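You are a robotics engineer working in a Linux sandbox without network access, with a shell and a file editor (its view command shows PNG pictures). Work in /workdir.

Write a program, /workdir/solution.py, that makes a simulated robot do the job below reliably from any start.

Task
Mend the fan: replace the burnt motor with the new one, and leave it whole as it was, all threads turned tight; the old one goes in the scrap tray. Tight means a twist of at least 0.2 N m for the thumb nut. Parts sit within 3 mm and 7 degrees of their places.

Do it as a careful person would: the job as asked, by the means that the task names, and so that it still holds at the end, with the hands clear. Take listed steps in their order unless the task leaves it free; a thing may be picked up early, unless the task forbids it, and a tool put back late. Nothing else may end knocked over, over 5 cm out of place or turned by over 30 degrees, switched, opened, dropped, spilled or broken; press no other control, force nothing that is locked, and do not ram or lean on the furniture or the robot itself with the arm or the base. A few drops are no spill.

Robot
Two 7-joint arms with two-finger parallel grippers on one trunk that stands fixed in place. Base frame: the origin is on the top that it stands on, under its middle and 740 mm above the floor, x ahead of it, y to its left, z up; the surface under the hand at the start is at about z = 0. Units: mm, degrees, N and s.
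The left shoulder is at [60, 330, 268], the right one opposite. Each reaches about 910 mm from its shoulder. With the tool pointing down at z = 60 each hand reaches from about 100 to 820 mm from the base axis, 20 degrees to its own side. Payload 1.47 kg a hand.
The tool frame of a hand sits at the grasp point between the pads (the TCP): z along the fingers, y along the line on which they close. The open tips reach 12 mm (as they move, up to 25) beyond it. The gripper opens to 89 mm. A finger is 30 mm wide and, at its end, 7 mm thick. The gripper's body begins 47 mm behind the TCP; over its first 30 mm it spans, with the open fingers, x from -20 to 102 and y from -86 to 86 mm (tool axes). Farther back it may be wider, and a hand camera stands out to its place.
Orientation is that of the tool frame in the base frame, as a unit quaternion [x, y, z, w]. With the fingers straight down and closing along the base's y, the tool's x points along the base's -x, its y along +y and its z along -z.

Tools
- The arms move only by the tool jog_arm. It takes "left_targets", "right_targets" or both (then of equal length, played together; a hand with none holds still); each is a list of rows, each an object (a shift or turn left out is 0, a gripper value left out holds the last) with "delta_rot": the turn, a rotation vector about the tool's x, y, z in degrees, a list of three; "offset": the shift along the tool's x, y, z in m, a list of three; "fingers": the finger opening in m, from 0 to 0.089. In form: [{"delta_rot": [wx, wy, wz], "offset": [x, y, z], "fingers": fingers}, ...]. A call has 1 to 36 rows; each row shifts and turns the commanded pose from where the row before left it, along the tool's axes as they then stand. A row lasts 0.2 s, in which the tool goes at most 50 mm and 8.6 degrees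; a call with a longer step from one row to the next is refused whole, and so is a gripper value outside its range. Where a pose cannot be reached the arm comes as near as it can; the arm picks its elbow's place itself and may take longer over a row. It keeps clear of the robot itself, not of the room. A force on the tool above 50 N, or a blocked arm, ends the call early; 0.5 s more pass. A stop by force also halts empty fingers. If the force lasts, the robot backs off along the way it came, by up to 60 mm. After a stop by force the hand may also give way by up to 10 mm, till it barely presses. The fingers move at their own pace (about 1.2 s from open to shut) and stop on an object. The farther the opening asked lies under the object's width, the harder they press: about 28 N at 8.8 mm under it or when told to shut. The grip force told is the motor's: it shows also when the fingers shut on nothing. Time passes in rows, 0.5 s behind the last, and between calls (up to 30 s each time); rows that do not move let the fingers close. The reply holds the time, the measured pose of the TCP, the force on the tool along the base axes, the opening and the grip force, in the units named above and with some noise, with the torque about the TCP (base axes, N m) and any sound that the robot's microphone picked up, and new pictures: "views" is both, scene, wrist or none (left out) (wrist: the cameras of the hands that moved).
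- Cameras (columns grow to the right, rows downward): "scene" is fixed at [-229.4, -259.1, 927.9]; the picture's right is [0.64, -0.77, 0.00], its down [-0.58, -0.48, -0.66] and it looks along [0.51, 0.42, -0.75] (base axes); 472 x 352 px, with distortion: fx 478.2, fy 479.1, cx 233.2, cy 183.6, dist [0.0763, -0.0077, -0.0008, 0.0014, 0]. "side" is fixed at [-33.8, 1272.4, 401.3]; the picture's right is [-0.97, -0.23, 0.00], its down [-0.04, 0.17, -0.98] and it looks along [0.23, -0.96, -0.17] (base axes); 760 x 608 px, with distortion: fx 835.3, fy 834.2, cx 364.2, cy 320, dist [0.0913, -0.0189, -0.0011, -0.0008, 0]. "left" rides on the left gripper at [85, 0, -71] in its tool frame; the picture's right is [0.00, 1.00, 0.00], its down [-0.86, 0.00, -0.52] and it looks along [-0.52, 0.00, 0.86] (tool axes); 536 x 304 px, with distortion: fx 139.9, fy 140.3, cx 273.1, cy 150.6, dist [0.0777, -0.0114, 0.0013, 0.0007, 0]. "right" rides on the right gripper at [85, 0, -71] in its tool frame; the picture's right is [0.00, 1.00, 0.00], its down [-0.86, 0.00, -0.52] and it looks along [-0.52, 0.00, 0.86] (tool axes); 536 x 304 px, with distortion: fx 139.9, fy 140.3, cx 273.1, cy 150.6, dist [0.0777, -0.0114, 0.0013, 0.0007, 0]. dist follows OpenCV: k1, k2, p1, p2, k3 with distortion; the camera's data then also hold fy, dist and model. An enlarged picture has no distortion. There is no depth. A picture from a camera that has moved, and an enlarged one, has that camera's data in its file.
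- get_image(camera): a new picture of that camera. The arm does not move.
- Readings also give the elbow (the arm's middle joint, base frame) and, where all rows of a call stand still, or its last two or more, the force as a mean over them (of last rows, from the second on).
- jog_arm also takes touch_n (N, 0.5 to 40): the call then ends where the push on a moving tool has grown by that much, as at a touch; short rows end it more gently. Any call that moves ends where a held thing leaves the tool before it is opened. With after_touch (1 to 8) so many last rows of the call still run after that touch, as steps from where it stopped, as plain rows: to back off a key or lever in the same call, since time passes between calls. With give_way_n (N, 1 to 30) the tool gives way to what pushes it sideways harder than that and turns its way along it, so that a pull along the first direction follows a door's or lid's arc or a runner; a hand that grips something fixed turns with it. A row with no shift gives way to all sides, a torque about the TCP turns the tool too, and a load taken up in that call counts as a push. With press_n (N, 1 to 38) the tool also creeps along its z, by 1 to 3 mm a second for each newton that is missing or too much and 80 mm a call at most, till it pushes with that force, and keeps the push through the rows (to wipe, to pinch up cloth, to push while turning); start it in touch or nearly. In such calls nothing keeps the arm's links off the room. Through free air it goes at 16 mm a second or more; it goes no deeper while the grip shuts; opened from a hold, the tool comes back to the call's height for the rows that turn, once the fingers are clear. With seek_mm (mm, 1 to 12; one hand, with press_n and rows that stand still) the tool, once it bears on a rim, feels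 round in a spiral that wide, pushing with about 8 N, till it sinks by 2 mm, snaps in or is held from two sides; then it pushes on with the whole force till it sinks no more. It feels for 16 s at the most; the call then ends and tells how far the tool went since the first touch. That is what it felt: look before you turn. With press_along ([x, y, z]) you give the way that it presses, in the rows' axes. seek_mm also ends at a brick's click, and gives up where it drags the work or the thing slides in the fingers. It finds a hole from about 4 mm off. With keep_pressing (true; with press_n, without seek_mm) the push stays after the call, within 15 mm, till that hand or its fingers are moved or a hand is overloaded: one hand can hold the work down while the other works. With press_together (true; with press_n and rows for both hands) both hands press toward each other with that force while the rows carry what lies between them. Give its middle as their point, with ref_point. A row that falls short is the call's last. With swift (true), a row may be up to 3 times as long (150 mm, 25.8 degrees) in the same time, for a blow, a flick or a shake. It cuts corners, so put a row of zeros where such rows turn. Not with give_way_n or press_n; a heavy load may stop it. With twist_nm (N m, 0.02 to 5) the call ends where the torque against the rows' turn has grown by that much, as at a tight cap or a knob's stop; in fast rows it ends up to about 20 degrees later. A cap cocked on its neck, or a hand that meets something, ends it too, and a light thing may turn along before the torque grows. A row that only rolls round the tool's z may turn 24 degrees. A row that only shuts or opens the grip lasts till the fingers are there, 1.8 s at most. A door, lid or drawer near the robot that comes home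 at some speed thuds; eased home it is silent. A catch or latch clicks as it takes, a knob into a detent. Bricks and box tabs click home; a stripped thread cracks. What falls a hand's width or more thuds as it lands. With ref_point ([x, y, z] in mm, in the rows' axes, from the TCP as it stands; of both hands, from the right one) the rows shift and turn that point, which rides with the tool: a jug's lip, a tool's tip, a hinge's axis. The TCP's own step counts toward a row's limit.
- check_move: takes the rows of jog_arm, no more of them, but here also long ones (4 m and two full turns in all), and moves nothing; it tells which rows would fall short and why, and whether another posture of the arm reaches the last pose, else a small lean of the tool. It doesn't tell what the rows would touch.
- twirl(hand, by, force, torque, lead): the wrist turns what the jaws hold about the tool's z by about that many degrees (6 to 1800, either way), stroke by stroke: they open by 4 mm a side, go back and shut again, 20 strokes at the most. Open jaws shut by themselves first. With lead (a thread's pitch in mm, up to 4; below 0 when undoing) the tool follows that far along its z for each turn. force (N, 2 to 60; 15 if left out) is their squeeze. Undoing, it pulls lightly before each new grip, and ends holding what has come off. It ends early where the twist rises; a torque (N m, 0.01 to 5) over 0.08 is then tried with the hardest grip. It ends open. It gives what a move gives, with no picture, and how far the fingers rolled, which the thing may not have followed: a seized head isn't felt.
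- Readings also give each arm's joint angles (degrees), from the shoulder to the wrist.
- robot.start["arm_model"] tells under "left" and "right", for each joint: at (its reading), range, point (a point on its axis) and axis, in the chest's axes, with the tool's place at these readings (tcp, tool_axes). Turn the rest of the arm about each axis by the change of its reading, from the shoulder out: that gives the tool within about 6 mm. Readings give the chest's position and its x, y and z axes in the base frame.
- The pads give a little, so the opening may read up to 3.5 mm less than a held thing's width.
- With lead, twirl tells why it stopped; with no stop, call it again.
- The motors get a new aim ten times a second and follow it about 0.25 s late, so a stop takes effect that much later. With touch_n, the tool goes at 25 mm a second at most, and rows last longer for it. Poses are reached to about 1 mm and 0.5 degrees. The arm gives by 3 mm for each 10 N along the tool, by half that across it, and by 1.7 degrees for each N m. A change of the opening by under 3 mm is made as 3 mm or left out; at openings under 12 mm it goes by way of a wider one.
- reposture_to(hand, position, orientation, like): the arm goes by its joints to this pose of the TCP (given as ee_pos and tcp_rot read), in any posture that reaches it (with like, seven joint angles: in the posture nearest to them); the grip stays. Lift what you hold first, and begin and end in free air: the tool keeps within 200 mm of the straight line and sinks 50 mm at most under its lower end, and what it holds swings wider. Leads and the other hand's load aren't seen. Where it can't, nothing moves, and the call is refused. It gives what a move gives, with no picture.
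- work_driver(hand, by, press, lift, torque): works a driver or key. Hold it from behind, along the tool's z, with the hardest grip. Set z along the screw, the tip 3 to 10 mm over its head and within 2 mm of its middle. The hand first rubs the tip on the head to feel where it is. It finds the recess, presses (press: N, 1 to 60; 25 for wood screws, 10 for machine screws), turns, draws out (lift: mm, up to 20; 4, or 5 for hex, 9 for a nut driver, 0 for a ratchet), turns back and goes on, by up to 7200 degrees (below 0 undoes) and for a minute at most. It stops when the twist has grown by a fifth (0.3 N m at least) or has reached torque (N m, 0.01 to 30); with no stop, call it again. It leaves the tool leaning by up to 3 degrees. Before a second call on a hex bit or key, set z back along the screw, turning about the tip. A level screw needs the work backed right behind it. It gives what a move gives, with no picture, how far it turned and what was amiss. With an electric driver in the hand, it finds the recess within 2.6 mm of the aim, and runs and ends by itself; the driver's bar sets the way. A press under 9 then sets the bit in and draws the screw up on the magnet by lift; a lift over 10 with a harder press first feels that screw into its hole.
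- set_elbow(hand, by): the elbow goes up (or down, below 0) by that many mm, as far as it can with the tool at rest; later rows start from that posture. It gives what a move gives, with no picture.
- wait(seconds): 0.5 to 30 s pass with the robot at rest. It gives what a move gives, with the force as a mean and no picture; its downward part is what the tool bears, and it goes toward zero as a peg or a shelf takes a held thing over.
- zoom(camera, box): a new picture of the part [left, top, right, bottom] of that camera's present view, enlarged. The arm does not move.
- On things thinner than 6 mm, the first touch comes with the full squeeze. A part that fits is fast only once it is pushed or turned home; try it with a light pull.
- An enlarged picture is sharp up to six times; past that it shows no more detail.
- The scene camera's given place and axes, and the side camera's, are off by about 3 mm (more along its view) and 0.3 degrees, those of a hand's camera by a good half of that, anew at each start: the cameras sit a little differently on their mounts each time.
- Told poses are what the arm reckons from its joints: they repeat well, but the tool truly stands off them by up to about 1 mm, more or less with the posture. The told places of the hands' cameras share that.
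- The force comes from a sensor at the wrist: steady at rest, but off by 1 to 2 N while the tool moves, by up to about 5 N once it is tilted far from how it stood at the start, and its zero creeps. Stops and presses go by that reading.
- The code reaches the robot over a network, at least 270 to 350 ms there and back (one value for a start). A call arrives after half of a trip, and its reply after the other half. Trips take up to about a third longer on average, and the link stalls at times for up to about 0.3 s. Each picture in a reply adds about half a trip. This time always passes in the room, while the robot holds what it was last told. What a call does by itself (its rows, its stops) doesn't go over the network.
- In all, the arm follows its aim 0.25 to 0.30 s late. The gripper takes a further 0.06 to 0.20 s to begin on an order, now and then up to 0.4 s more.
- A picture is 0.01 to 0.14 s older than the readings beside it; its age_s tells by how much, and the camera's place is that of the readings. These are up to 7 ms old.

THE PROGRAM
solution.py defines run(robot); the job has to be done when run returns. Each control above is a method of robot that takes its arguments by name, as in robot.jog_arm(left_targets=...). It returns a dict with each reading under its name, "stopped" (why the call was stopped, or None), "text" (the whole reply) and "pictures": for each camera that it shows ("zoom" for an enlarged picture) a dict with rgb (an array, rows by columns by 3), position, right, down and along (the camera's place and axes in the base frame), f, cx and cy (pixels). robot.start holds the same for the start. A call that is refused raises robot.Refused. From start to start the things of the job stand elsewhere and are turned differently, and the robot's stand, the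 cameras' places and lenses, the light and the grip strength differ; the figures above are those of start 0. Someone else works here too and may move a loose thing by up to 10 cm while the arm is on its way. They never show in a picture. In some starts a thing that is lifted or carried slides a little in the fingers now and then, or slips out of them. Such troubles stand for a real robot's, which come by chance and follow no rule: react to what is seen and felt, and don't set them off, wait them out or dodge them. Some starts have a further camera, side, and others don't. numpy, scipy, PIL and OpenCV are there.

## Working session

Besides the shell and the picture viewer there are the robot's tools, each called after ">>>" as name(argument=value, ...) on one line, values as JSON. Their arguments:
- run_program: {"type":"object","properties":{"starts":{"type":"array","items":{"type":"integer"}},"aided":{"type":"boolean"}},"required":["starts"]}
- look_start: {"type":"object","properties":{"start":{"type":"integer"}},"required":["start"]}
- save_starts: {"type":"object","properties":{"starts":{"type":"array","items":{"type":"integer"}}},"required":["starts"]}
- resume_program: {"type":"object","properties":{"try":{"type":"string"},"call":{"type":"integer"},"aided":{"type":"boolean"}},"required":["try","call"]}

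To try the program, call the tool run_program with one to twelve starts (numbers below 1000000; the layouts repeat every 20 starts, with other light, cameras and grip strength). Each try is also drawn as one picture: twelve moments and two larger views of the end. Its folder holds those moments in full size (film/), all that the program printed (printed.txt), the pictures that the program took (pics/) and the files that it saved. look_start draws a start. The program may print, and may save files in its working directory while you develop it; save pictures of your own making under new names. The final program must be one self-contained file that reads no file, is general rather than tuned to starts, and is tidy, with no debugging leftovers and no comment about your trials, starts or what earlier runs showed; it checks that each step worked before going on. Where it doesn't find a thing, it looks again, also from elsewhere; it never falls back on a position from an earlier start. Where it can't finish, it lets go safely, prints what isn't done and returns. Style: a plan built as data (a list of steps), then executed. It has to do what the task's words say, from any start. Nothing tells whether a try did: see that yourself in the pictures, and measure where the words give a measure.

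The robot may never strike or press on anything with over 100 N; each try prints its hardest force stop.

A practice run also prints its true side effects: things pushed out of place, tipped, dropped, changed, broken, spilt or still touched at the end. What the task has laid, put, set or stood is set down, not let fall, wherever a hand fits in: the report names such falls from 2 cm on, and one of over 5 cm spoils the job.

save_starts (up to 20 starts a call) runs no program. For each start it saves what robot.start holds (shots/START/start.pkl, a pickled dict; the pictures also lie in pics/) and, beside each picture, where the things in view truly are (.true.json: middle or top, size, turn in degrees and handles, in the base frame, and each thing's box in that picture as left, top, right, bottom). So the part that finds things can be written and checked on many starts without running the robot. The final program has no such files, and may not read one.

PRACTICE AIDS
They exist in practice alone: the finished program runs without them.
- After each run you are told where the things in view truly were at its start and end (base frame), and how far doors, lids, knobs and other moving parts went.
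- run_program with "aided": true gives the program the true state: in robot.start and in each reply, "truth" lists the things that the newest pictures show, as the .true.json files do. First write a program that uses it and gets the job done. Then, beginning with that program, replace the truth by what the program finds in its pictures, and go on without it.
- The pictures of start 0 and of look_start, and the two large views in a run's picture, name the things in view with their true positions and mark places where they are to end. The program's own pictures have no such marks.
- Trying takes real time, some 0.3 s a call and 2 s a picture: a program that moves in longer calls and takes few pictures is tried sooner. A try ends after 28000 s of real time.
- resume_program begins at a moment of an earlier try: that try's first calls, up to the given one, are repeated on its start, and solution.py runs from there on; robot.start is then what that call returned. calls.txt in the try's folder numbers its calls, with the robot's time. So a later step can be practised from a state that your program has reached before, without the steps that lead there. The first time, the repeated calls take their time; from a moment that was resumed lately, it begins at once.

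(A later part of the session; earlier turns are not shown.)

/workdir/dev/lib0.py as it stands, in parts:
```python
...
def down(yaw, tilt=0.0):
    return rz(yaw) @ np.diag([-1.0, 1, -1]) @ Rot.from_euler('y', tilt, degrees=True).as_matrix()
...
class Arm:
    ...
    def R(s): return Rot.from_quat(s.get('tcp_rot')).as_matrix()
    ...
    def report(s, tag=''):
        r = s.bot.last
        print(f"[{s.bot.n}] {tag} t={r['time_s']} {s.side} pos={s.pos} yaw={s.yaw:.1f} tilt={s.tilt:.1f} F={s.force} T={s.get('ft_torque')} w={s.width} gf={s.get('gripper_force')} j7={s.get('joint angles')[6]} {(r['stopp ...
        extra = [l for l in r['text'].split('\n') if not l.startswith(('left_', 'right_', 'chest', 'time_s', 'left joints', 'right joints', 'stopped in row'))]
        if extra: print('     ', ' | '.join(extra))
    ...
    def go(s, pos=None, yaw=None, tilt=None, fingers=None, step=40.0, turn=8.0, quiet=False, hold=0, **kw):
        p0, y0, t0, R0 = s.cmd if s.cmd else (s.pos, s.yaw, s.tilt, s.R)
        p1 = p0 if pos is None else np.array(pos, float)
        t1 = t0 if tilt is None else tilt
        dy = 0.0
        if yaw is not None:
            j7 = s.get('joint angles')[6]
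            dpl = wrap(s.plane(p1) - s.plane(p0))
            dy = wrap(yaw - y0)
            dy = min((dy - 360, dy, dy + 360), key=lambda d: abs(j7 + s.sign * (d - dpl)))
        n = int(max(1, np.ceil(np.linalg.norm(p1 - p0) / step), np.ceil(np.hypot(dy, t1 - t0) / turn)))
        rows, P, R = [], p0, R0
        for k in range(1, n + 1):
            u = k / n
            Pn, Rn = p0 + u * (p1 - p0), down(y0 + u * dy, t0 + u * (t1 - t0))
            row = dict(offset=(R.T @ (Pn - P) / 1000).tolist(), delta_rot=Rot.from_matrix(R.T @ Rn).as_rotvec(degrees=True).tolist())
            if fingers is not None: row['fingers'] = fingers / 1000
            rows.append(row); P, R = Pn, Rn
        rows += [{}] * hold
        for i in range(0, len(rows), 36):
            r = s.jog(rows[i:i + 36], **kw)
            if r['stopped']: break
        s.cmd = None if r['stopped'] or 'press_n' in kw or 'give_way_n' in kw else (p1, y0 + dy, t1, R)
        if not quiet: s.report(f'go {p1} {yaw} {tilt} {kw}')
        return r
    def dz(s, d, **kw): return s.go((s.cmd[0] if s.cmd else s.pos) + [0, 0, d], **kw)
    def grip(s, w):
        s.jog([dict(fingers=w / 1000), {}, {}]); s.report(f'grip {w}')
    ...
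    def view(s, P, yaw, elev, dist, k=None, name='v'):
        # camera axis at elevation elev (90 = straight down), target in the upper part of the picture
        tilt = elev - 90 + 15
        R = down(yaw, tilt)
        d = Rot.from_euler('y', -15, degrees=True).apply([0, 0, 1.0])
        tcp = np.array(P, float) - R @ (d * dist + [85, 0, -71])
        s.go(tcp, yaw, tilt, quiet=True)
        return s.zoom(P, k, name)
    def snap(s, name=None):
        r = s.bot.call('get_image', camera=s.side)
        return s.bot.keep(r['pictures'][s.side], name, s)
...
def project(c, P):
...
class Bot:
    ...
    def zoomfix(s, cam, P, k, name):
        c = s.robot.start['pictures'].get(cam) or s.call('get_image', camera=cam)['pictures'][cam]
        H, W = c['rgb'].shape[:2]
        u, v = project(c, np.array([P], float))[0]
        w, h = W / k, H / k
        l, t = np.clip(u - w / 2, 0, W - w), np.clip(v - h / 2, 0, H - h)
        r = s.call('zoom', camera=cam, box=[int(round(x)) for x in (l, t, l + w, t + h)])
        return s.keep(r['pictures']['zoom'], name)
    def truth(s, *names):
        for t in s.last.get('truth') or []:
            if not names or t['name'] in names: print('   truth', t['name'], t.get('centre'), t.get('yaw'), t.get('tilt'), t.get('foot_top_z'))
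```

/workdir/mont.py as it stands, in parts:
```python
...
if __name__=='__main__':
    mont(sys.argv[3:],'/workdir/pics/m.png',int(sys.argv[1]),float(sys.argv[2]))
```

>>> run_program(starts=[16], aided=true)

```text
start 16: the program ran to its end; ended at 39 s after 21 calls; force stops 3, the hardest at 68 N; side effects: none; picture: runs/005_start16/film.png
truly, at the start (base frame, mm): new motor middle [295.0, 269.0, 41.0], turned -140.0 degrees; grommet middle [180.0, 110.0, 45.0], turned -90.0 degrees; motor bridge middle [180.0, 110.0, 46.0], turned -90.0 degrees; fan wheel middle [181.0, 109.0, 86.0], turned -90.0 degrees; thumb nut middle [180.0, 164.0, 60.0], turned -90.0 degrees; thumb nut middle [180.0, 56.0, 60.0], turned -90.0 degrees; fan guard middle [180.0, 110.0, 112.0], turned -90.0 degrees; burnt motor middle [194.0, 110.0, 47.0], turned -90.0 degrees; scrap top [240.0, -250.0, 4.0], turned -90.0 degrees; leaflet middle [518.0, 142.0, 133.0], turned -87.0 degrees; fan frame middle [180.0, 110.0, 53.0], turned -90.0 degrees
truly, at the end (base frame, mm): new motor middle [295.0, 269.0, 41.0], turned -140.0 degrees; grommet middle [186.0, 145.0, 45.0], turned -87.0 degrees; motor bridge middle [185.0, 145.0, 46.0], turned -87.0 degrees; fan wheel middle [186.0, 144.0, 86.0], turned -87.0 degrees; thumb nut middle [182.0, 199.0, 60.0], turned -87.0 degrees; thumb nut middle [188.0, 91.0, 60.0], turned -87.0 degrees; fan guard middle [185.0, 145.0, 112.0], turned -87.0 degrees; burnt motor middle [199.0, 146.0, 47.0], turned -87.0 degrees; scrap top [240.0, -250.0, 4.0], turned -90.0 degrees; fan frame middle [185.0, 145.0, 53.0], turned -87.0 degrees; scrap tray middle [240.0, -250.0, 18.0], turned -90.0 degrees; leaflet middle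 [518.0, 142.0, 133.0], turned -87.0 degrees
 {} t=29.3 left pos=[180.3 115.6 157.2] yaw=-179.8 tilt=-0.1 F=[-0.1 -0.1 -0.2] T=[ 0.03 -0.02 -0.01] w=15.6 gf=0.0 j7=39.1 
      stops so far: 3, the hardest at 68 N
[13]  t=29.3 right pos=[205.1  47.9  66.3] yaw=89.4 tilt=-31.8 F=[-0.1  0.4  0. ] T=[-0.04 -0.01 -0.01] w=0.0 gf=22.7 j7=51.3 
      stops so far: 3, the hardest at 68 N
[14] go [180. 110. 145.] None None {} t=30.8 left pos=[180.  115.1 160.4] yaw=-179.8 tilt=0.0 F=[ 0.1  0.1 -0.1] T=[ 0.    0.02 -0.01] w=15.6 gf=0.0 j7=39.1 
      stops so far: 3, the hardest at 68 N
[14]  t=30.8 right pos=[205.1  47.9  66.3] yaw=89.4 tilt=-31.8 F=[0.  0.2 0. ] T=[-0.02  0.01  0.  ] w=0.0 gf=22.3 j7=51.3 
      stops so far: 3, the hardest at 68 N
[15] go [180.  110.  147.5] None None {} t=32.2 left pos=[180.2 114.9 162.2] yaw=-179.8 tilt=0.0 F=[ 0.   0.  -0.1] T=[0.01 0.   0.  ] w=15.6 gf=0.0 j7=39.1 
      stops so far: 3, the hardest at 68 N
[15]  t=32.2 right pos=[205.1  47.9  66.3] yaw=89.4 tilt=-31.8 F=[0.1 0.3 0.1] T=[-0.04  0.01  0.01] w=0.0 gf=22.4 j7=51.3 
      stops so far: 3, the hardest at 68 N
[16] go [180. 110. 150.] None None {} t=33.7 left pos=[180.1 115.  165.3] yaw=-179.8 tilt=0.0 F=[0.3 0.3 0. ] T=[-0.03  0.03 -0.01] w=15.6 gf=0.0 j7=39.1 
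      stops so far: 3, the hardest at 68 N
[16]  t=33.7 right pos=[205.1  47.9  66.3] yaw=89.4 tilt=-31.8 F=[0.  0.4 0. ] T=[-0.03  0.    0.  ] w=0.0 gf=23.4 j7=51.3 
      stops so far: 3, the hardest at 68 N
[17] go [180.  110.  152.5] None None {} t=35.2 left pos=[180.  114.9 167.3] yaw=-179.8 tilt=0.0 F=[-0.1  0.2  0.1] T=[-0.02 -0.02 -0.01] w=15.6 gf=0.0 j7=39.2 
      stops so far: 3, the hardest at 68 N
[17]  t=35.2 right pos=[205.1  47.9  66.3] yaw=89.4 tilt=-31.8 F=[0.  0.2 0.1] T=[-0.03  0.    0.  ] w=0.0 gf=22.5 j7=51.3 
      stops so far: 3, the hardest at 68 N
[18] go [180. 110. 155.] None None {} t=36.6 left pos=[179.9 114.9 170. ] yaw=-179.8 tilt=0.0 F=[0.1 0.2 0.1] T=[-0.01  0.02 -0.01] w=15.6 gf=0.1 j7=39.2 
      stops so far: 3, the hardest at 68 N
[18]  t=36.6 right pos=[205.1  47.9  66.3] yaw=89.4 tilt=-31.8 F=[0.1 0.3 0.1] T=[-0.04  0.01  0.01] w=0.0 gf=22.6 j7=51.3 
      stops so far: 3, the hardest at 68 N
[19] go [180. 110. 185.] None None {} t=37.7 left pos=[180.  113.4 200. ] yaw=-179.8 tilt=0.0 F=[-0.2 -0.1 -0.1] T=[ 0.02 -0.04  0.  ] w=15.6 gf=0.1 j7=39.3 
      stops so far: 3, the hardest at 68 N
   truth fan guard [185.0, 145.0, 112.0] -87.0 0 [98.0, 125.0]
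   truth fan frame [185.0, 145.0, 53.0] -87.0 0 [0.0, 106.0]
```

```bash
cd /workdir; head -16 runs/005_start16/printed.txt | cut -c1-330; ls runs/005_start16/film
```

```text
[1] go [ 300. -100.  320.] 90 0 {} t=7.5 right pos=[ 299.6 -100.1  320.7] yaw=89.9 tilt=-0.0 F=[ 0.4  0.3 -0.1] T=[-0.04  0.06  0.  ] w=88.8 gf=0.1 j7=118.7 
[2] go [300. 250. 320.] 180 0 {} t=13.0 left pos=[299.2 250.7 321.7] yaw=-179.8 tilt=0.0 F=[0.3 0.4 0.2] T=[-0.04  0.05  0.  ] w=88.8 gf=0.1 j7=16.0 
[3] go [180. 110. 220.] 180 0 {} t=15.3 left pos=[178.8 110.4 221.1] yaw=180.0 tilt=-0.1 F=[ 0.1  0.3 -0.1] T=[-0.03  0.02  0.  ] w=45.1 gf=0.0 j7=38.5 
[4] go [195.   -24.02 184.23] 90 -28 {} t=17.2 right pos=[195.2 -24.2 185.5] yaw=90.1 tilt=-27.9 F=[0.4 0.3 0.4] T=[-0.03  0.05  0.03] w=0.0 gf=22.9 j7=109.8 
[5] go [195.    15.98  74.23] None None {} t=18.7 right pos=[194.5  16.6  75.5] yaw=90.2 tilt=-28.0 F=[0.7 0.1 0.5] T=[-0.04  0.07  0.04] w=0.0 gf=22.7 j7=81.1 
[6] go [195.    45.98  40.23] None None {} t=20.1 right pos=[200.1  44.   66.4] yaw=89.9 tilt=-30.3 F=[-0.5 -0.1 -0.2] T=[-0.01 -0.02 -0.03] w=0.0 gf=22.8 j7=64.3 stopped in row 2 (right hand): the force on the tool passed its limit at 68 N (the readings are from after the
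      stops so far: 1, the hardest at 68 N
[7] go [195.    45.98  37.23] None None {'press_n': 33, 'keep_pressing': True, 'press_along': [0.4694715627858908, 0.0, 0.882947592858927]} t=21.3 right pos=[202.6  52.6  65.1] yaw=89.8 tilt=-32.0 F=[ 0.  -0.3  0.2] T=[ 0.03 -0.01  0.  ] w=0.0 gf=22.5 j7=49.6 stopped in row 2 (right hand): the force on the tool passed its limit 
      stops so far: 2, the hardest at 68 N
[8] go [180. 110. 135.] None None {} t=22.8 left pos=[178.4 108.4 148. ] yaw=-180.0 tilt=0.1 F=[-8.7  7.5 28.5] T=[0.78 0.06 0.14] w=48.0 gf=8.0 j7=39.0 
      stops so far: 2, the hardest at 68 N
[9] grip 0 t=24.4 left pos=[178.9 114.7 145. ] yaw=-179.9 tilt=-0.3 F=[-1.5  0.9 -2.4] T=[-0.37 -0.07 -0.02] w=10.0 gf=0.2 j7=39.1 stopped in row 1 (left hand): the force on the tool passed its limit at 66 N (the readings are from after the 
      stops so far: 3, the hardest at 68 N
[11] go [180.  110.  137.5] None None {} t=26.4 left pos=[180.3 115.7 152.4] yaw=-179.8 tilt=0.0 F=[-0.2  0.3 -0.1] T=[-0.03 -0.04  0.  ] w=15.6 gf=0.0 j7=39.0 
      stops so far: 3, the hardest at 68 N
[11]  t=26.4 right pos=[205.1  47.9  66.3] yaw=89.4 tilt=-31.8 F=[0.1 0.3 0.1] T=[-0.03  0.01  0.  ] w=0.0 gf=22.8 j7=51.3 
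00_0s.png
01_8s.png
02_8s.png
03_13s.png
04_19s.png
05_19s.png
06_24s.png
07_24s.png
08_31s.png
09_37s.png
10_37s.png
11_39s.png
```

View /workdir/runs/005_start16/film.png

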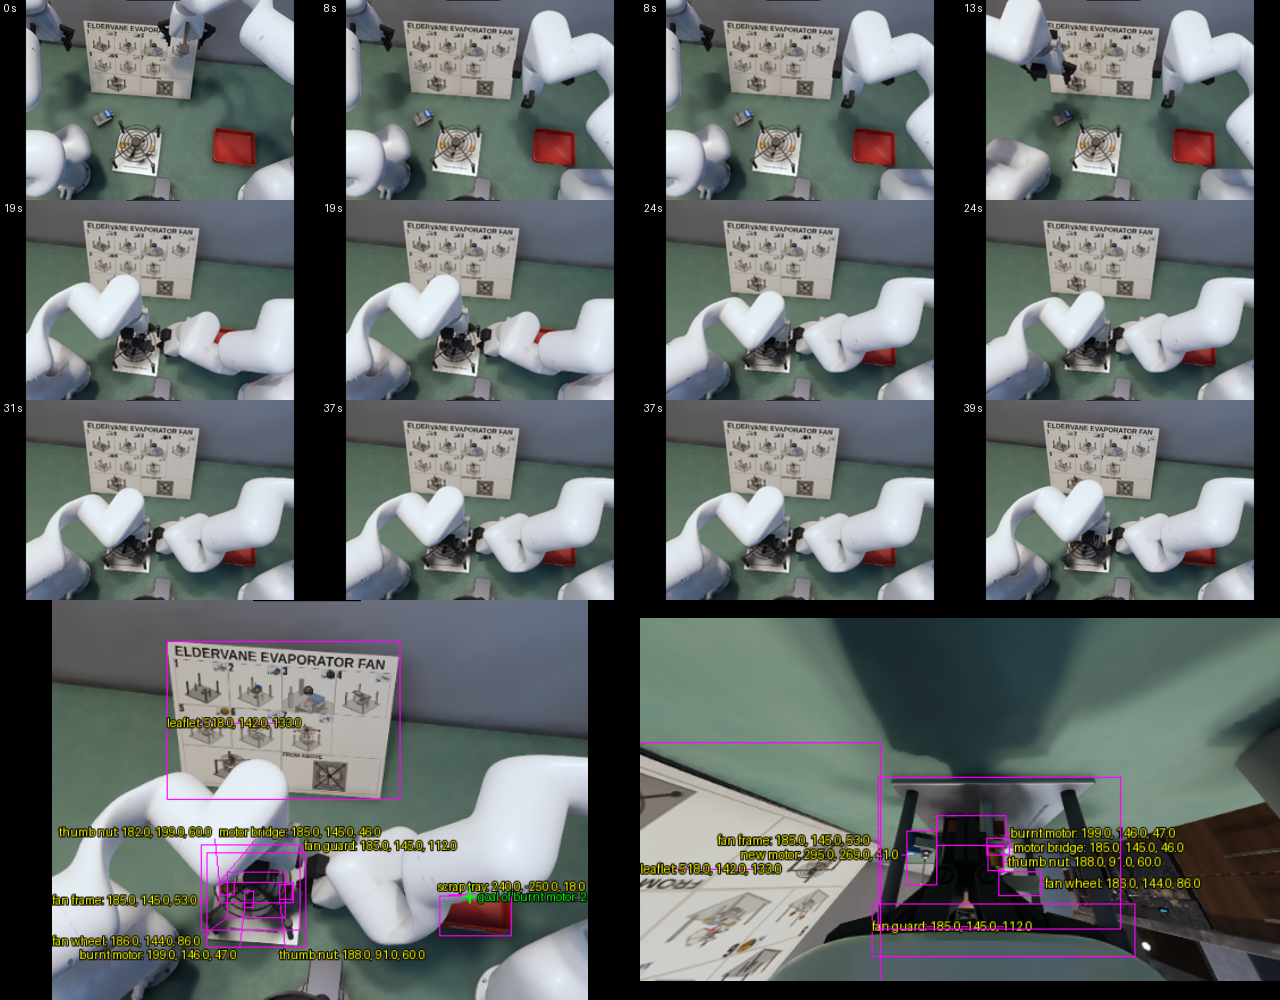

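```bash
cd /workdir; cat > dev/e4.py <<'EOF'
def run(robot):
    b = Bot(robot); L, R = b.L, b.Rt
    c = robot.start['pictures']['side']
    P = np.array([300, 560, 300.])
    d = P - c['position']; a = np.degrees(np.arctan2(d[1], d[0]))
    L.go(P, a, 0)
    for w in (89, 30, 0):
        L.grip(w)
        p = b.zoomfix('side', P + [0, 0, 90], 1.9, f'front{w}')
        pickle.dump((L.pos, L.R), open(f'pose{b.n}.pk', 'wb'))
    L.go(P, a - 90, 0)
    p = b.zoomfix('side', P + [0, 0, 90], 1.9, 'sideview')
    pickle.dump((L.pos, L.R), open(f'pose{b.n}.pk', 'wb'))
EOF
cat dev/lib0.py dev/e4.py > solution.py
```

```text
(no output)
```

>>> run_program(starts=[0])

```text
start 0: the program ran to its end; ended at 15 s after 9 calls; force stops 0; side effects: none; picture: runs/006_start0/film.png
truly, at the start (base frame, mm): new motor middle [321.0, 282.0, 41.0], turned -164.0 degrees; motor bridge middle [180.0, 110.0, 46.0], turned -90.0 degrees; fan wheel middle [181.0, 109.0, 86.0], turned -90.0 degrees; thumb nut middle [180.0, 164.0, 60.0], turned -90.0 degrees; thumb nut middle [180.0, 56.0, 60.0], turned -90.0 degrees; fan guard middle [180.0, 110.0, 112.0], turned -90.0 degrees; burnt motor middle [194.0, 110.0, 47.0], turned -90.0 degrees; leaflet middle [503.0, 170.0, 133.0], turned -97.0 degrees; fan frame middle [180.0, 110.0, 53.0], turned -90.0 degrees
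truly, at the end (base frame, mm): new motor middle [321.0, 282.0, 41.0], turned -164.0 degrees; motor bridge middle [180.0, 110.0, 46.0], turned -90.0 degrees; fan wheel middle [181.0, 109.0, 86.0], turned -90.0 degrees; thumb nut middle [180.0, 164.0, 60.0], turned -90.0 degrees; thumb nut middle [180.0, 56.0, 60.0], turned -90.0 degrees; fan guard middle [180.0, 110.0, 112.0], turned -90.0 degrees; burnt motor middle [194.0, 110.0, 47.0], turned -90.0 degrees; leaflet middle [503.0, 170.0, 133.0], turned -97.0 degrees; fan frame middle [180.0, 110.0, 53.0], turned -90.0 degrees
[1] go [300. 560. 300.] -64.89423227114162 0 {} t=2.6 left pos=[299.3 560.6 300.1] yaw=-65.0 tilt=0.1 F=[ 0.  -0.2 -0.2] T=[0.03 0.   0.01] w=88.9 gf=0.0 j7=74.6 
[2] grip 89 t=4.2 left pos=[299.6 560.4 300. ] yaw=-64.9 tilt=0.2 F=[ 0.  -0.1 -0.1] T=[ 0.02 -0.01  0.  ] w=88.9 gf=0.0 j7=74.8 
[4] grip 30 t=7.4 left pos=[299.6 560.4 299.9] yaw=-64.9 tilt=0.2 F=[ 0.1  0.  -0.1] T=[0.01 0.02 0.01] w=29.9 gf=0.0 j7=74.8 
[6] grip 0 t=10.1 left pos=[299.6 560.4 299.9] yaw=-64.9 tilt=0.2 F=[ 0.  -0.3 -0.1] T=[0.06 0.   0.  ] w=0.0 gf=21.4 j7=74.8 
[8] go [300. 560. 300.] -154.89423227114162 0 {} t=14.1 left pos=[299.8 560.2 299.8] yaw=-154.8 tilt=0.2 F=[-0.2  0.2 -0.2] T=[-0.02 -0.02  0.01] w=0.0 gf=20.9 j7=-7.5
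```

```bash
cd /workdir; cat > dev/ortho.py <<'EOF'
import sys; sys.path.insert(0,'/workdir/dev')
from lib0 import *
def ortho(p, O, ex, ey, xr, yr, s=2.0, grid=20, gamma=0.6):
    xs=np.arange(xr[0],xr[1],1/s); ys=np.arange(yr[0],yr[1],1/s)
    X,Y=np.meshgrid(xs,ys)
    P=np.array(O,float)+X[...,None]*np.array(ex)+Y[...,None]*np.array(ey)
    uv=project(p,P).astype(np.float32)
    im=cv2.remap(p['rgb'],uv[...,0],uv[...,1],cv2.INTER_CUBIC)
    im=(255*(im/255.)**gamma).astype(np.uint8)
    ov=im.copy()
    for x in range(int(np.ceil(xr[0]/grid))*grid,int(xr[1]),grid):
        u=int(round((x-xr[0])*s)); cv2.line(ov,(u,0),(u,im.shape[0]),(255,0,0),1)
    for y in range(int(np.ceil(yr[0]/grid))*grid,int(yr[1]),grid):
        v=int(round((y-yr[0])*s)); cv2.line(ov,(0,v),(im.shape[1],v),(255,0,0),1)
    im=cv2.addWeighted(im,.7,ov,.3,0)
    for x in range(int(np.ceil(xr[0]/grid))*grid,int(xr[1]),grid):
        cv2.putText(im,str(x),(int((x-xr[0])*s)+1,10),0,.33,(255,255,0))
    for y in range(int(np.ceil(yr[0]/grid))*grid,int(yr[1]),grid):
        cv2.putText(im,str(y),(0,int((y-yr[0])*s)-1),0,.33,(255,255,0))
    return im
def save(ims,cols=4,name='/workdir/pics/m.png'):
    H=max(i.shape[0] for i in ims); W=max(i.shape[1] for i in ims)
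    rows=(len(ims)+cols-1)//cols
    M=np.zeros((H*rows,W*min(cols,len(ims)),3),np.uint8)
    for k,i in enumerate(ims): M[(k//cols)*H:(k//cols)*H+i.shape[0],(k%cols)*W:(k%cols)*W+i.shape[1]]=i
    cv2.imwrite(name,M[:,:,::-1])
EOF
python3 - <<'EOF'
import sys; sys.path.insert(0,'/workdir/dev')
from ortho import *
import glob
ims=[]
for f in sorted(glob.glob('runs/006_start0/p0*.pkl')):
    p=pickle.load(open(f,'rb')); pos,R=pickle.load(open(f'runs/006_start0/pose{p["n"]}.pk','rb'))
    ims.append(ortho(p,pos,R[:,0] if 'sideview' in f else R[:,1],R[:,2],(-110,120),(-240,40),2.0))
save(ims)
EOF
```

```text
(no output)
```

View /workdir/pics/m.png

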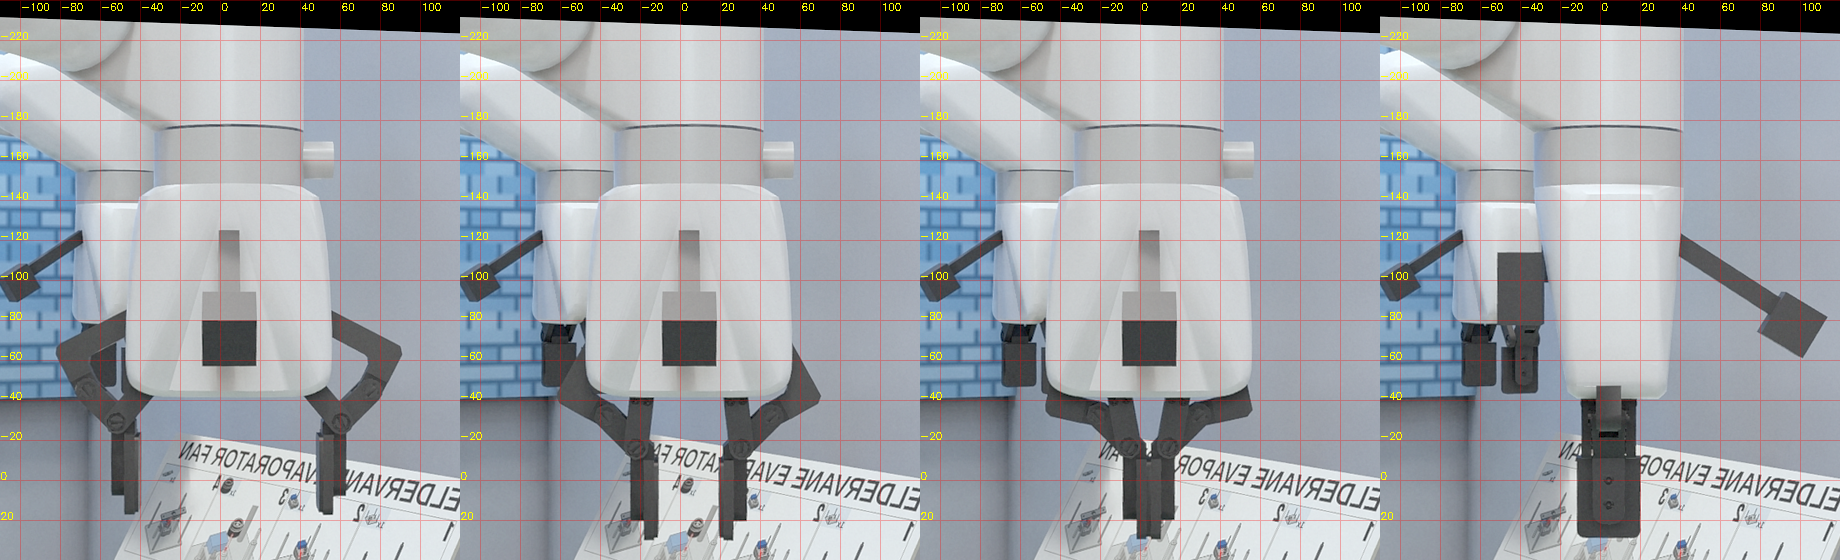

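```bash
cd /workdir; python3 - <<'EOF'
s=open('dev/lib0.py').read()
s=s.replace("'stopped in row'))]","'stopped in row', 'stops so far'))]")
s=s.replace("""        if not quiet: s.report""","""        if r['stopped'] and 'limit' in r['stopped']:
            s.report('FORCE'); raise RuntimeError('force stop')
        if not quiet: s.report""")
open('dev/lib0.py','w').write(s)
EOF
cat > dev/hold0.py <<'EOF'
def hold(H, F, x=40):
    s = H.sign
    yaw, tilt = -90 * s, -28
    Rm = down(yaw, tilt)
    tip = F + [x, s * 60, 6]          # lowest edge of the shut finger tips
    tcp = tip - Rm @ [15, 0, 24]
    H.go(tcp + [0, s * 70, 150], yaw, tilt, fingers=0)
    H.go(tcp + [0, s * 30, 40])
    H.go(tcp + [0, 0, 20], touch_n=5)
    H.go(tcp + [0, 0, -5], touch_n=3)
    H.go(None, press_n=33, keep_pressing=True, press_along=(Rm.T @ [0, 0, -1]).tolist(), hold=6)
    return tcp
def unhold(H):
    H.go(H.pos + [0, 0, 15], step=10)
    H.go(H.pos + [0, H.sign * 70, 150])
EOF
cat > dev/e3.py <<'EOF'
def run(robot):
    b = Bot(robot); L, R = b.L, b.Rt
    F = np.array([180, 110, 0.])
    R.go([300, -100, 320], 90, 0)
    L.go([300, 250, 320], 180, 0)
    L.go(F+[0,0,220], 180, 0, fingers=45)
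    tcp = hold(R, F)
    L.go(F+[0,0,135])
    L.grip(0)
    b.zoomfix('scene', F+[0,-40,90], 2, 'scene')
    for i in range(8):
        L.dz(2.5, step=1); R.report()
    L.dz(30)
    L.snap('guardup'); b.truth('fan guard','fan frame')
    b.zoomfix('side', F+[0,0,90], 4, 'side')
EOF
cat dev/lib0.py dev/hold0.py dev/e3.py > solution.py
```

```text
(no output)
```

>>> run_program(starts=[16], aided=true)

```text
start 16: the program ran to its end; ended at 43 s after 22 calls; force stops 0; side effects: ef frame is still touched; ef guard is still touched; picture: runs/007_start16/film.png
truly, at the start (base frame, mm): new motor middle [295.0, 269.0, 41.0], turned -140.0 degrees; grommet middle [180.0, 110.0, 45.0], turned -90.0 degrees; motor bridge middle [180.0, 110.0, 46.0], turned -90.0 degrees; fan wheel middle [181.0, 109.0, 86.0], turned -90.0 degrees; thumb nut middle [180.0, 164.0, 60.0], turned -90.0 degrees; thumb nut middle [180.0, 56.0, 60.0], turned -90.0 degrees; fan guard middle [180.0, 110.0, 112.0], turned -90.0 degrees; burnt motor middle [194.0, 110.0, 47.0], turned -90.0 degrees; scrap top [240.0, -250.0, 4.0], turned -90.0 degrees; leaflet middle [518.0, 142.0, 133.0], turned -87.0 degrees; fan frame middle [180.0, 110.0, 53.0], turned -90.0 degrees
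truly, at the end (base frame, mm): new motor middle [295.0, 269.0, 41.0], turned -140.0 degrees; grommet middle [168.0, 130.0, 45.0], turned -90.0 degrees; motor bridge middle [168.0, 130.0, 46.0], turned -88.0 degrees; fan wheel middle [169.0, 129.0, 85.0], turned -90.0 degrees; thumb nut middle [167.0, 184.0, 60.0], turned -88.0 degrees; thumb nut middle [170.0, 76.0, 60.0], turned -88.0 degrees; fan guard middle [181.0, 112.0, 157.0], turned -87.0 degrees; burnt motor middle [181.0, 131.0, 47.0], turned -89.0 degrees; scrap top [240.0, -250.0, 4.0], turned -90.0 degrees; fan frame middle [168.0, 130.0, 53.0], turned -88.0 degrees; scrap tray middle [240.0, -250.0, 18.0], turned -90.0 degrees; leaflet middle [518.0, 142.0, 133.0], turned -87.0 degrees
.03  0.03  0.05] w=31.9 gf=28.6 j7=38.1 
[12]  t=29.9 right pos=[222.7  43.5  59.7] yaw=89.5 tilt=-29.0 F=[-5.2 -8.5 32.7] T=[ 0.19 -1.16 -0.27] w=0.0 gf=22.9 j7=61.4 
[13] go [180. 110. 140.] None None {} t=31.4 left pos=[179.3 110.8 136.7] yaw=-179.9 tilt=-0.1 F=[  1.3   1.4 -11.6] T=[-0.05 -0.01  0.05] w=31.9 gf=27.7 j7=38.1 
[13]  t=31.4 right pos=[222.8  43.5  59.7] yaw=89.5 tilt=-29.0 F=[-5.  -8.5 32.8] T=[ 0.2  -1.16 -0.26] w=0.0 gf=22.7 j7=61.4 
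[14] go [180.  110.  142.5] None None {} t=32.8 left pos=[179.5 110.9 136.8] yaw=-179.9 tilt=-0.2 F=[  3.   -0.4 -17.2] T=[-0.06  0.    0.05] w=31.9 gf=27.7 j7=38.0 
[14]  t=32.8 right pos=[223.2  43.4  59.8] yaw=89.5 tilt=-29.0 F=[-4.4 -8.2 33. ] T=[ 0.17 -1.13 -0.26] w=0.0 gf=22.5 j7=61.5 
[15] go [180. 110. 145.] None None {} t=34.3 left pos=[179.9 111.7 137.3] yaw=-179.8 tilt=-0.3 F=[  4.   -0.6 -20.2] T=[-0.2   0.03  0.08] w=31.9 gf=28.4 j7=37.9 
[15]  t=34.3 right pos=[223.4  44.3  59.7] yaw=89.6 tilt=-28.9 F=[-4.1 -8.  34.6] T=[ 0.17 -1.19 -0.23] w=0.0 gf=22.5 j7=62.1 
[16] go [180.  110.  147.5] None None {} t=35.7 left pos=[179.6 112.8 137.9] yaw=-179.5 tilt=-0.3 F=[  5.6  -2.1 -25.3] T=[-0.16  0.04  0.19] w=31.9 gf=28.0 j7=38.0 
[16]  t=35.7 right pos=[223.7  45.8  59.9] yaw=89.7 tilt=-28.8 F=[-2.6 -4.5 34.2] T=[-0.01 -1.06 -0.16] w=0.0 gf=22.3 j7=62.8 
[17] go [180. 110. 150.] None None {} t=37.2 left pos=[179.5 112.8 140.6] yaw=-179.4 tilt=-0.5 F=[  5.6  -2.7 -26.9] T=[0.02 0.06 0.22] w=31.9 gf=28.2 j7=38.3 
[17]  t=37.2 right pos=[223.8  46.6  60.1] yaw=89.6 tilt=-28.8 F=[-2.  -3.4 35.2] T=[-0.08 -0.99 -0.18] w=0.0 gf=22.5 j7=63.4 
[18] go [180.  110.  152.5] None None {} t=38.7 left pos=[179.  113.  142.7] yaw=-179.5 tilt=-0.7 F=[  5.3  -2.3 -26.3] T=[0.14 0.23 0.19] w=31.9 gf=28.1 j7=38.3 
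[18]  t=38.7 right pos=[223.7  46.9  60.2] yaw=89.8 tilt=-28.7 F=[-2.1 -2.3 32.8] T=[-0.1  -0.96 -0.13] w=0.0 gf=22.8 j7=64.5 
[19] go [180. 110. 155.] None None {} t=40.2 left pos=[178.9 112.9 144.8] yaw=-179.5 tilt=-0.7 F=[  5.1  -2.2 -26.8] T=[0.19 0.25 0.18] w=31.9 gf=28.1 j7=38.4 
[19]  t=40.2 right pos=[223.6  47.1  60.2] yaw=89.8 tilt=-28.7 F=[-1.8 -2.3 33.3] T=[-0.11 -0.93 -0.14] w=0.0 gf=22.2 j7=64.6 
[20] go [180. 110. 185.] None None {} t=42.0 left pos=[179.3 110.2 185.5] yaw=-180.0 tilt=-0.1 F=[-0.1  0.3 -0.1] T=[-0.03 -0.03  0.  ] w=32.4 gf=28.2 j7=38.4 
      heard: pop
   truth fan guard [181.0, 112.0, 157.0] -87.0 9 [127.0, 186.0]
   truth fan frame [168.0, 130.0, 53.0] -88.0 0 [0.0, 106.0]
```

```bash
cd /workdir; d=$(ls -d runs/* | tail -1); head -22 $d/printed.txt | cut -c1-330
```

```text
[1] go [ 300. -100.  320.] 90 0 {} t=7.5 right pos=[ 300.2 -100.3  320.8] yaw=89.7 tilt=-0.0 F=[0.4 0.2 0. ] T=[-0.03  0.05  0.  ] w=88.8 gf=0.1 j7=118.8 
[2] go [300. 250. 320.] 180 0 {} t=13.0 left pos=[299.3 250.3 321.1] yaw=-179.9 tilt=0.1 F=[ 0.  -0.1 -0.1] T=[0.03 0.01 0.01] w=88.8 gf=0.1 j7=15.9 
[3] go [180. 110. 220.] 180 0 {} t=15.3 left pos=[179.2 110.2 220.9] yaw=180.0 tilt=-0.1 F=[0.1 0.3 0. ] T=[-0.04  0.01 -0.01] w=45.1 gf=0.0 j7=38.5 
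[4] go [220.   -18.02 184.23] 90 -28 {} t=17.1 right pos=[219.9 -17.7 184.8] yaw=90.2 tilt=-27.7 F=[0.2 0.3 0.1] T=[-0.04  0.02  0.02] w=0.0 gf=22.3 j7=106.5 
[5] go [220.    21.98  74.23] None None {} t=18.6 right pos=[220.2  21.7  75.1] yaw=90.3 tilt=-27.9 F=[ 0.1 -0.1  0.3] T=[0.   0.01 0.01] w=0.0 gf=22.7 j7=80.9 
[6] go [220.    51.98  54.23] None None {'touch_n': 5} t=20.8 right pos=[220.1  41.7  62.2] yaw=90.2 tilt=-27.9 F=[0.  0.2 0.2] T=[-0.03  0.    0.01] w=0.0 gf=23.0 j7=75.6 stopped in row 1 (right hand): the force on the tool changed by as much as was asked; the commanded pose now l
[7] go [220.    51.98  29.23] None None {'touch_n': 3} t=22.1 right pos=[220.2  41.7  61.6] yaw=90.2 tilt=-27.9 F=[-0.8 -0.4  1. ] T=[ 0.   -0.08 -0.03] w=0.0 gf=22.5 j7=75.0 stopped in row 1 (right hand): the force on the tool changed by as much as was asked; the commanded pose now l
[8] go [220.2  41.7  61.6] None None {'press_n': 33, 'keep_pressing': True, 'press_along': [0.4694715627858908, 0.0, 0.882947592858927]} t=24.4 right pos=[222.4  43.4  59.8] yaw=89.5 tilt=-28.9 F=[-5.9 -8.8 33. ] T=[ 0.2  -1.19 -0.29] w=0.0 gf=23.1 j7=61.4 
[9] go [180. 110. 135.] None None {} t=25.9 left pos=[179.1 110.7 136. ] yaw=180.0 tilt=-0.2 F=[0.2 0.  0.2] T=[0.   0.03 0.01] w=45.1 gf=0.1 j7=38.0 
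[10] grip 0 t=27.9 left pos=[179.2 110.6 136.7] yaw=-179.9 tilt=-0.1 F=[0.3 1.6 1.3] T=[0.02 0.01 0.03] w=31.9 gf=27.5 j7=38.1 
[12] go [180.  110.  137.5] None None {} t=29.9 left pos=[179.3 110.7 136.7] yaw=-179.9 tilt=-0.1 F=[ 1.7 -1.8 -5.6] T=[-0.03  0.03  0.05] w=31.9 gf=28.6 j7=38.1 
[12]  t=29.9 right pos=[222.7  43.5  59.7] yaw=89.5 tilt=-29.0 F=[-5.2 -8.5 32.7] T=[ 0.19 -1.16 -0.27] w=0.0 gf=22.9 j7=61.4 
[13] go [180. 110. 140.] None None {} t=31.4 left pos=[179.3 110.8 136.7] yaw=-179.9 tilt=-0.1 F=[  1.3   1.4 -11.6] T=[-0.05 -0.01  0.05] w=31.9 gf=27.7 j7=38.1 
[13]  t=31.4 right pos=[222.8  43.5  59.7] yaw=89.5 tilt=-29.0 F=[-5.  -8.5 32.8] T=[ 0.2  -1.16 -0.26] w=0.0 gf=22.7 j7=61.4 
[14] go [180.  110.  142.5] None None {} t=32.8 left pos=[179.5 110.9 136.8] yaw=-179.9 tilt=-0.2 F=[  3.   -0.4 -17.2] T=[-0.06  0.    0.05] w=31.9 gf=27.7 j7=38.0 
[14]  t=32.8 right pos=[223.2  43.4  59.8] yaw=89.5 tilt=-29.0 F=[-4.4 -8.2 33. ] T=[ 0.17 -1.13 -0.26] w=0.0 gf=22.5 j7=61.5 
[15] go [180. 110. 145.] None None {} t=34.3 left pos=[179.9 111.7 137.3] yaw=-179.8 tilt=-0.3 F=[  4.   -0.6 -20.2] T=[-0.2   0.03  0.08] w=31.9 gf=28.4 j7=37.9 
[15]  t=34.3 right pos=[223.4  44.3  59.7] yaw=89.6 tilt=-28.9 F=[-4.1 -8.  34.6] T=[ 0.17 -1.19 -0.23] w=0.0 gf=22.5 j7=62.1 
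[16] go [180.  110.  147.5] None None {} t=35.7 left pos=[179.6 112.8 137.9] yaw=-179.5 tilt=-0.3 F=[  5.6  -2.1 -25.3] T=[-0.16  0.04  0.19] w=31.9 gf=28.0 j7=38.0 
[16]  t=35.7 right pos=[223.7  45.8  59.9] yaw=89.7 tilt=-28.8 F=[-2.6 -4.5 34.2] T=[-0.01 -1.06 -0.16] w=0.0 gf=22.3 j7=62.8 
[17] go [180. 110. 150.] None None {} t=37.2 left pos=[179.5 112.8 140.6] yaw=-179.4 tilt=-0.5 F=[  5.6  -2.7 -26.9] T=[0.02 0.06 0.22] w=31.9 gf=28.2 j7=38.3 
[17]  t=37.2 right pos=[223.8  46.6  60.1] yaw=89.6 tilt=-28.8 F=[-2.  -3.4 35.2] T=[-0.08 -0.99 -0.18] w=0.0 gf=22.5 j7=63.4 
```

```bash
cd /workdir; cat > dev/hold0.py <<'EOF'
def hold(H, F, x=36, y=68, tilt=-38, f=35):
    s = H.sign
    yaw = -90 * s
    Rm = down(yaw, tilt)
    tip = F + [x, s * y, 6]          # lowest edge of the shut finger tips
    tcp = tip - Rm @ [15, 0, 24]
    H.go(tcp + [0, s * 90, 150], yaw, tilt, fingers=0)
    H.go(tcp + [0, s * 50, 40])
    H.go(tcp + [0, 0, 8], touch_n=5)
    H.go(tcp + [0, 0, -5], touch_n=3)
    H.go(None, press_n=f, keep_pressing=True, press_along=(Rm.T @ [0, 0, -1]).tolist(), hold=6)
    return tcp
def unhold(H):
    H.cmd = None
    H.go(H.pos + [0, 0, 0], step=10)
    H.dz(20)
    H.go(H.pos + [0, H.sign * 50, 35])
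    H.go(H.pos + [0, H.sign * 40, 130])
EOF
cat > dev/e3.py <<'EOF'
def run(robot):
    b = Bot(robot); L, R = b.L, b.Rt
    F = np.array([180, 110, 0.])
    R.go([300, -100, 320], 90, 0)
    L.go([300, 250, 320], 180, 0)
    L.go(F+[0,0,220], 180, 0, fingers=45)
    tcp = hold(R, F)
    L.go(F+[0,0,135])
    L.grip(0)
    for i in range(10):
        r = L.dz(2, step=1); R.report()
        if 'pop' in r['text']: break
    L.dz(30)
    L.snap('guardup'); b.truth('fan guard','fan frame')
    b.zoomfix('side', F+[0,0,90], 4, 'side')
EOF
cat dev/lib0.py dev/hold0.py dev/e3.py > solution.py; cat > last.sh <<'EOF'
#!/bin/bash
ls -d /workdir/runs/* | sort -V | tail -${1:-1}
EOF
chmod +x last.sh
```

```text
(no output)
```

>>> run_program(starts=[16], aided=true)

```text
start 16: the program ran to its end; ended at 37 s after 17 calls; force stops 0; side effects: ef frame is still touched; ef guard is still touched; picture: runs/008_start16/film.png
truly, at the start (base frame, mm): new motor middle [295.0, 269.0, 41.0], turned -140.0 degrees; grommet middle [180.0, 110.0, 45.0], turned -90.0 degrees; motor bridge middle [180.0, 110.0, 46.0], turned -90.0 degrees; fan wheel middle [181.0, 109.0, 86.0], turned -90.0 degrees; thumb nut middle [180.0, 164.0, 60.0], turned -90.0 degrees; thumb nut middle [180.0, 56.0, 60.0], turned -90.0 degrees; fan guard middle [180.0, 110.0, 112.0], turned -90.0 degrees; burnt motor middle [194.0, 110.0, 47.0], turned -90.0 degrees; scrap top [240.0, -250.0, 4.0], turned -90.0 degrees; leaflet middle [518.0, 142.0, 133.0], turned -87.0 degrees; fan frame middle [180.0, 110.0, 53.0], turned -90.0 degrees
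truly, at the end (base frame, mm): new motor middle [295.0, 269.0, 41.0], turned -140.0 degrees; grommet middle [180.0, 112.0, 45.0], turned -89.0 degrees; motor bridge middle [180.0, 112.0, 46.0], turned -89.0 degrees; fan wheel middle [181.0, 111.0, 85.0], turned -89.0 degrees; thumb nut middle [180.0, 166.0, 60.0], turned -89.0 degrees; thumb nut middle [181.0, 58.0, 60.0], turned -89.0 degrees; fan guard middle [181.0, 111.0, 149.0], turned -89.0 degrees; burnt motor middle [194.0, 112.0, 47.0], turned -89.0 degrees; scrap top [240.0, -250.0, 4.0], turned -90.0 degrees; fan frame middle [180.0, 112.0, 53.0], turned -89.0 degrees; scrap tray middle [240.0, -250.0, 18.0], turned -90.0 degrees; leaflet middle [518.0, 142.0, 133.0], turned -87.0 degrees
02 -0.01] w=0.0 gf=22.7 j7=49.8 
[6] go [216.    39.04  42.15] None None {'touch_n': 5} t=21.9 right pos=[216.1  39.7  43.5] yaw=89.9 tilt=-38.3 F=[-0.1  0.2  0.2] T=[-0.03 -0.01 -0.01] w=0.0 gf=23.0 j7=27.8 
[7] go [216.    39.04  29.15] None None {'touch_n': 3} t=23.5 right pos=[215.4  39.1  34.4] yaw=90.1 tilt=-38.2 F=[-0.5 -0.7  1.2] T=[ 0.    0.   -0.01] w=0.0 gf=21.8 j7=23.4 stopped in row 1 (right hand): the force on the tool changed by as much as was asked; the commanded pose now l
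[8] go [215.4  39.1  34.4] None None {'press_n': 35, 'keep_pressing': True, 'press_along': [0.6156614753256584, 0.0, 0.788010753606722]} t=25.7 right pos=[215.6  39.3  34.2] yaw=90.2 tilt=-38.0 F=[ -6.7 -11.2  35.4] T=[-0.21  0.19 -0.02] w=0.0 gf=21.6 j7=23.3 
[9] go [180. 110. 135.] None None {} t=27.4 left pos=[179.  110.6 136.4] yaw=-179.8 tilt=-0.2 F=[0.  0.  0.2] T=[0.01 0.   0.  ] w=45.1 gf=0.0 j7=38.1 
[10] grip 0 t=29.4 left pos=[179.1 111.5 136.8] yaw=-179.8 tilt=-0.2 F=[0.5 2.9 1.7] T=[0.04 0.02 0.05] w=31.9 gf=28.3 j7=38.2 
[11] go [180. 110. 137.] None None {} t=30.7 left pos=[179.1 111.5 136.8] yaw=-179.8 tilt=-0.2 F=[ 0.2  2.8 -1.4] T=[ 0.01 -0.03  0.05] w=31.9 gf=27.7 j7=38.2 
[11]  t=30.7 right pos=[216.8  41.8  34.2] yaw=90.4 tilt=-38.6 F=[-5.6 -6.4 34.5] T=[-0.1   0.13  0.03] w=0.0 gf=22.2 j7=22.5 
[12] go [180. 110. 139.] None None {} t=32.0 left pos=[179.1 111.5 136.8] yaw=-179.8 tilt=-0.2 F=[ 1.1  2.3 -8.2] T=[0.   0.01 0.06] w=31.9 gf=27.7 j7=38.2 
[12]  t=32.0 right pos=[216.8  41.8  34.2] yaw=90.4 tilt=-38.6 F=[-5.5 -6.5 34.6] T=[-0.09  0.15  0.04] w=0.0 gf=22.0 j7=22.5 
[13] go [180. 110. 141.] None None {} t=33.2 left pos=[179.1 111.5 136.8] yaw=-179.8 tilt=-0.2 F=[  1.6  -0.2 -14.9] T=[0.05 0.06 0.07] w=31.9 gf=27.7 j7=38.2 
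[13]  t=33.2 right pos=[216.8  41.8  34.2] yaw=90.4 tilt=-38.6 F=[-5.6 -6.6 34.8] T=[-0.1   0.14  0.02] w=0.0 gf=21.7 j7=22.5 
[14] go [180. 110. 143.] None None {} t=34.6 left pos=[179.5 109.7 144.5] yaw=-179.9 tilt=-0.1 F=[-0.1  0.1 -0.1] T=[ 0.   -0.02  0.  ] w=31.9 gf=27.9 j7=38.2 
      heard: pop
[14]  t=34.6 right pos=[216.8  41.8  34.2] yaw=90.4 tilt=-38.6 F=[-5.7 -6.5 34.5] T=[-0.08  0.13  0.02] w=0.0 gf=21.8 j7=22.4 
      heard: pop
[15] go [180. 110. 173.] None None {} t=35.9 left pos=[178.8 110.3 174.3] yaw=-179.9 tilt=-0.2 F=[ 0.4  0.1 -0.3] T=[ 0.    0.05 -0.01] w=31.9 gf=27.7 j7=38.4 
   truth fan guard [181.0, 111.0, 149.0] -89.0 1 [134.0, 164.0]
   truth fan frame [180.0, 112.0, 53.0] -89.0 0 [0.0, 106.0]
```

```bash
cd /workdir; d=$(./last.sh); head -18 $d/printed.txt | tail -14| cut -c1-250
```

```text
[5] go [216.   -10.96  74.15] None None {} t=18.6 right pos=[215.8 -11.   75.3] yaw=90.0 tilt=-38.3 F=[-0.1 -0.1  0.3] T=[-0.01 -0.02 -0.01] w=0.0 gf=22.7 j7=49.8 
[6] go [216.    39.04  42.15] None None {'touch_n': 5} t=21.9 right pos=[216.1  39.7  43.5] yaw=89.9 tilt=-38.3 F=[-0.1  0.2  0.2] T=[-0.03 -0.01 -0.01] w=0.0 gf=23.0 j7=27.8 
[7] go [216.    39.04  29.15] None None {'touch_n': 3} t=23.5 right pos=[215.4  39.1  34.4] yaw=90.1 tilt=-38.2 F=[-0.5 -0.7  1.2] T=[ 0.    0.   -0.01] w=0.0 gf=21.8 j7=23.4 stopped in row 1 (right hand): the force on the tool changed by as much as 
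[8] go [215.4  39.1  34.4] None None {'press_n': 35, 'keep_pressing': True, 'press_along': [0.6156614753256584, 0.0, 0.788010753606722]} t=25.7 right pos=[215.6  39.3  34.2] yaw=90.2 tilt=-38.0 F=[ -6.7 -11.2  35.4] T=[-0.21  0.19 -0.02] w=0.0 gf=21.
[9] go [180. 110. 135.] None None {} t=27.4 left pos=[179.  110.6 136.4] yaw=-179.8 tilt=-0.2 F=[0.  0.  0.2] T=[0.01 0.   0.  ] w=45.1 gf=0.0 j7=38.1 
[10] grip 0 t=29.4 left pos=[179.1 111.5 136.8] yaw=-179.8 tilt=-0.2 F=[0.5 2.9 1.7] T=[0.04 0.02 0.05] w=31.9 gf=28.3 j7=38.2 
[11] go [180. 110. 137.] None None {} t=30.7 left pos=[179.1 111.5 136.8] yaw=-179.8 tilt=-0.2 F=[ 0.2  2.8 -1.4] T=[ 0.01 -0.03  0.05] w=31.9 gf=27.7 j7=38.2 
[11]  t=30.7 right pos=[216.8  41.8  34.2] yaw=90.4 tilt=-38.6 F=[-5.6 -6.4 34.5] T=[-0.1   0.13  0.03] w=0.0 gf=22.2 j7=22.5 
[12] go [180. 110. 139.] None None {} t=32.0 left pos=[179.1 111.5 136.8] yaw=-179.8 tilt=-0.2 F=[ 1.1  2.3 -8.2] T=[0.   0.01 0.06] w=31.9 gf=27.7 j7=38.2 
[12]  t=32.0 right pos=[216.8  41.8  34.2] yaw=90.4 tilt=-38.6 F=[-5.5 -6.5 34.6] T=[-0.09  0.15  0.04] w=0.0 gf=22.0 j7=22.5 
[13] go [180. 110. 141.] None None {} t=33.2 left pos=[179.1 111.5 136.8] yaw=-179.8 tilt=-0.2 F=[  1.6  -0.2 -14.9] T=[0.05 0.06 0.07] w=31.9 gf=27.7 j7=38.2 
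[13]  t=33.2 right pos=[216.8  41.8  34.2] yaw=90.4 tilt=-38.6 F=[-5.6 -6.6 34.8] T=[-0.1   0.14  0.02] w=0.0 gf=21.7 j7=22.5 
[14] go [180. 110. 143.] None None {} t=34.6 left pos=[179.5 109.7 144.5] yaw=-179.9 tilt=-0.1 F=[-0.1  0.1 -0.1] T=[ 0.   -0.02  0.  ] w=31.9 gf=27.9 j7=38.2 
      heard: pop
```

```bash
cd /workdir; cat > dev/e5.py <<'EOF'
def run(robot):
    b = Bot(robot); L, R = b.L, b.Rt
    F = np.array([180, 112, 0.])
    L.go(F+[0,0,230], 180, 0)
    unhold(R)
    R.go([280,-150,250], 180, 0, fingers=89)
    L.go([350,480,230], 180, 0)
    L.go([350,480,50]); L.go([350,480,30], touch_n=3); L.grip(45); L.dz(150)
    G=np.array([350,480,8.])
    L.view(G, 180, 75, 200, 2, 'guard_top')
    L.view(G, 135, 50, 200, 2, 'guard_45')
    L.go([350,480,300], 180, 0)
    R.view(F+[0,0,85], 180, 88, 170, 3, 'wheel_top')
    R.view(F+[0,0,85], 90, 40, 190, 3, 'wheel_side')
    R.view(F+[0,0,85], 180, 60, 170, 3, 'wheel_60')
    b.zoomfix('side', F+[0,0,70], 6, 'side')
    b.truth()
EOF
cat dev/lib0.py dev/hold0.py dev/e5.py > solution.py
```

```text
(no output)
```

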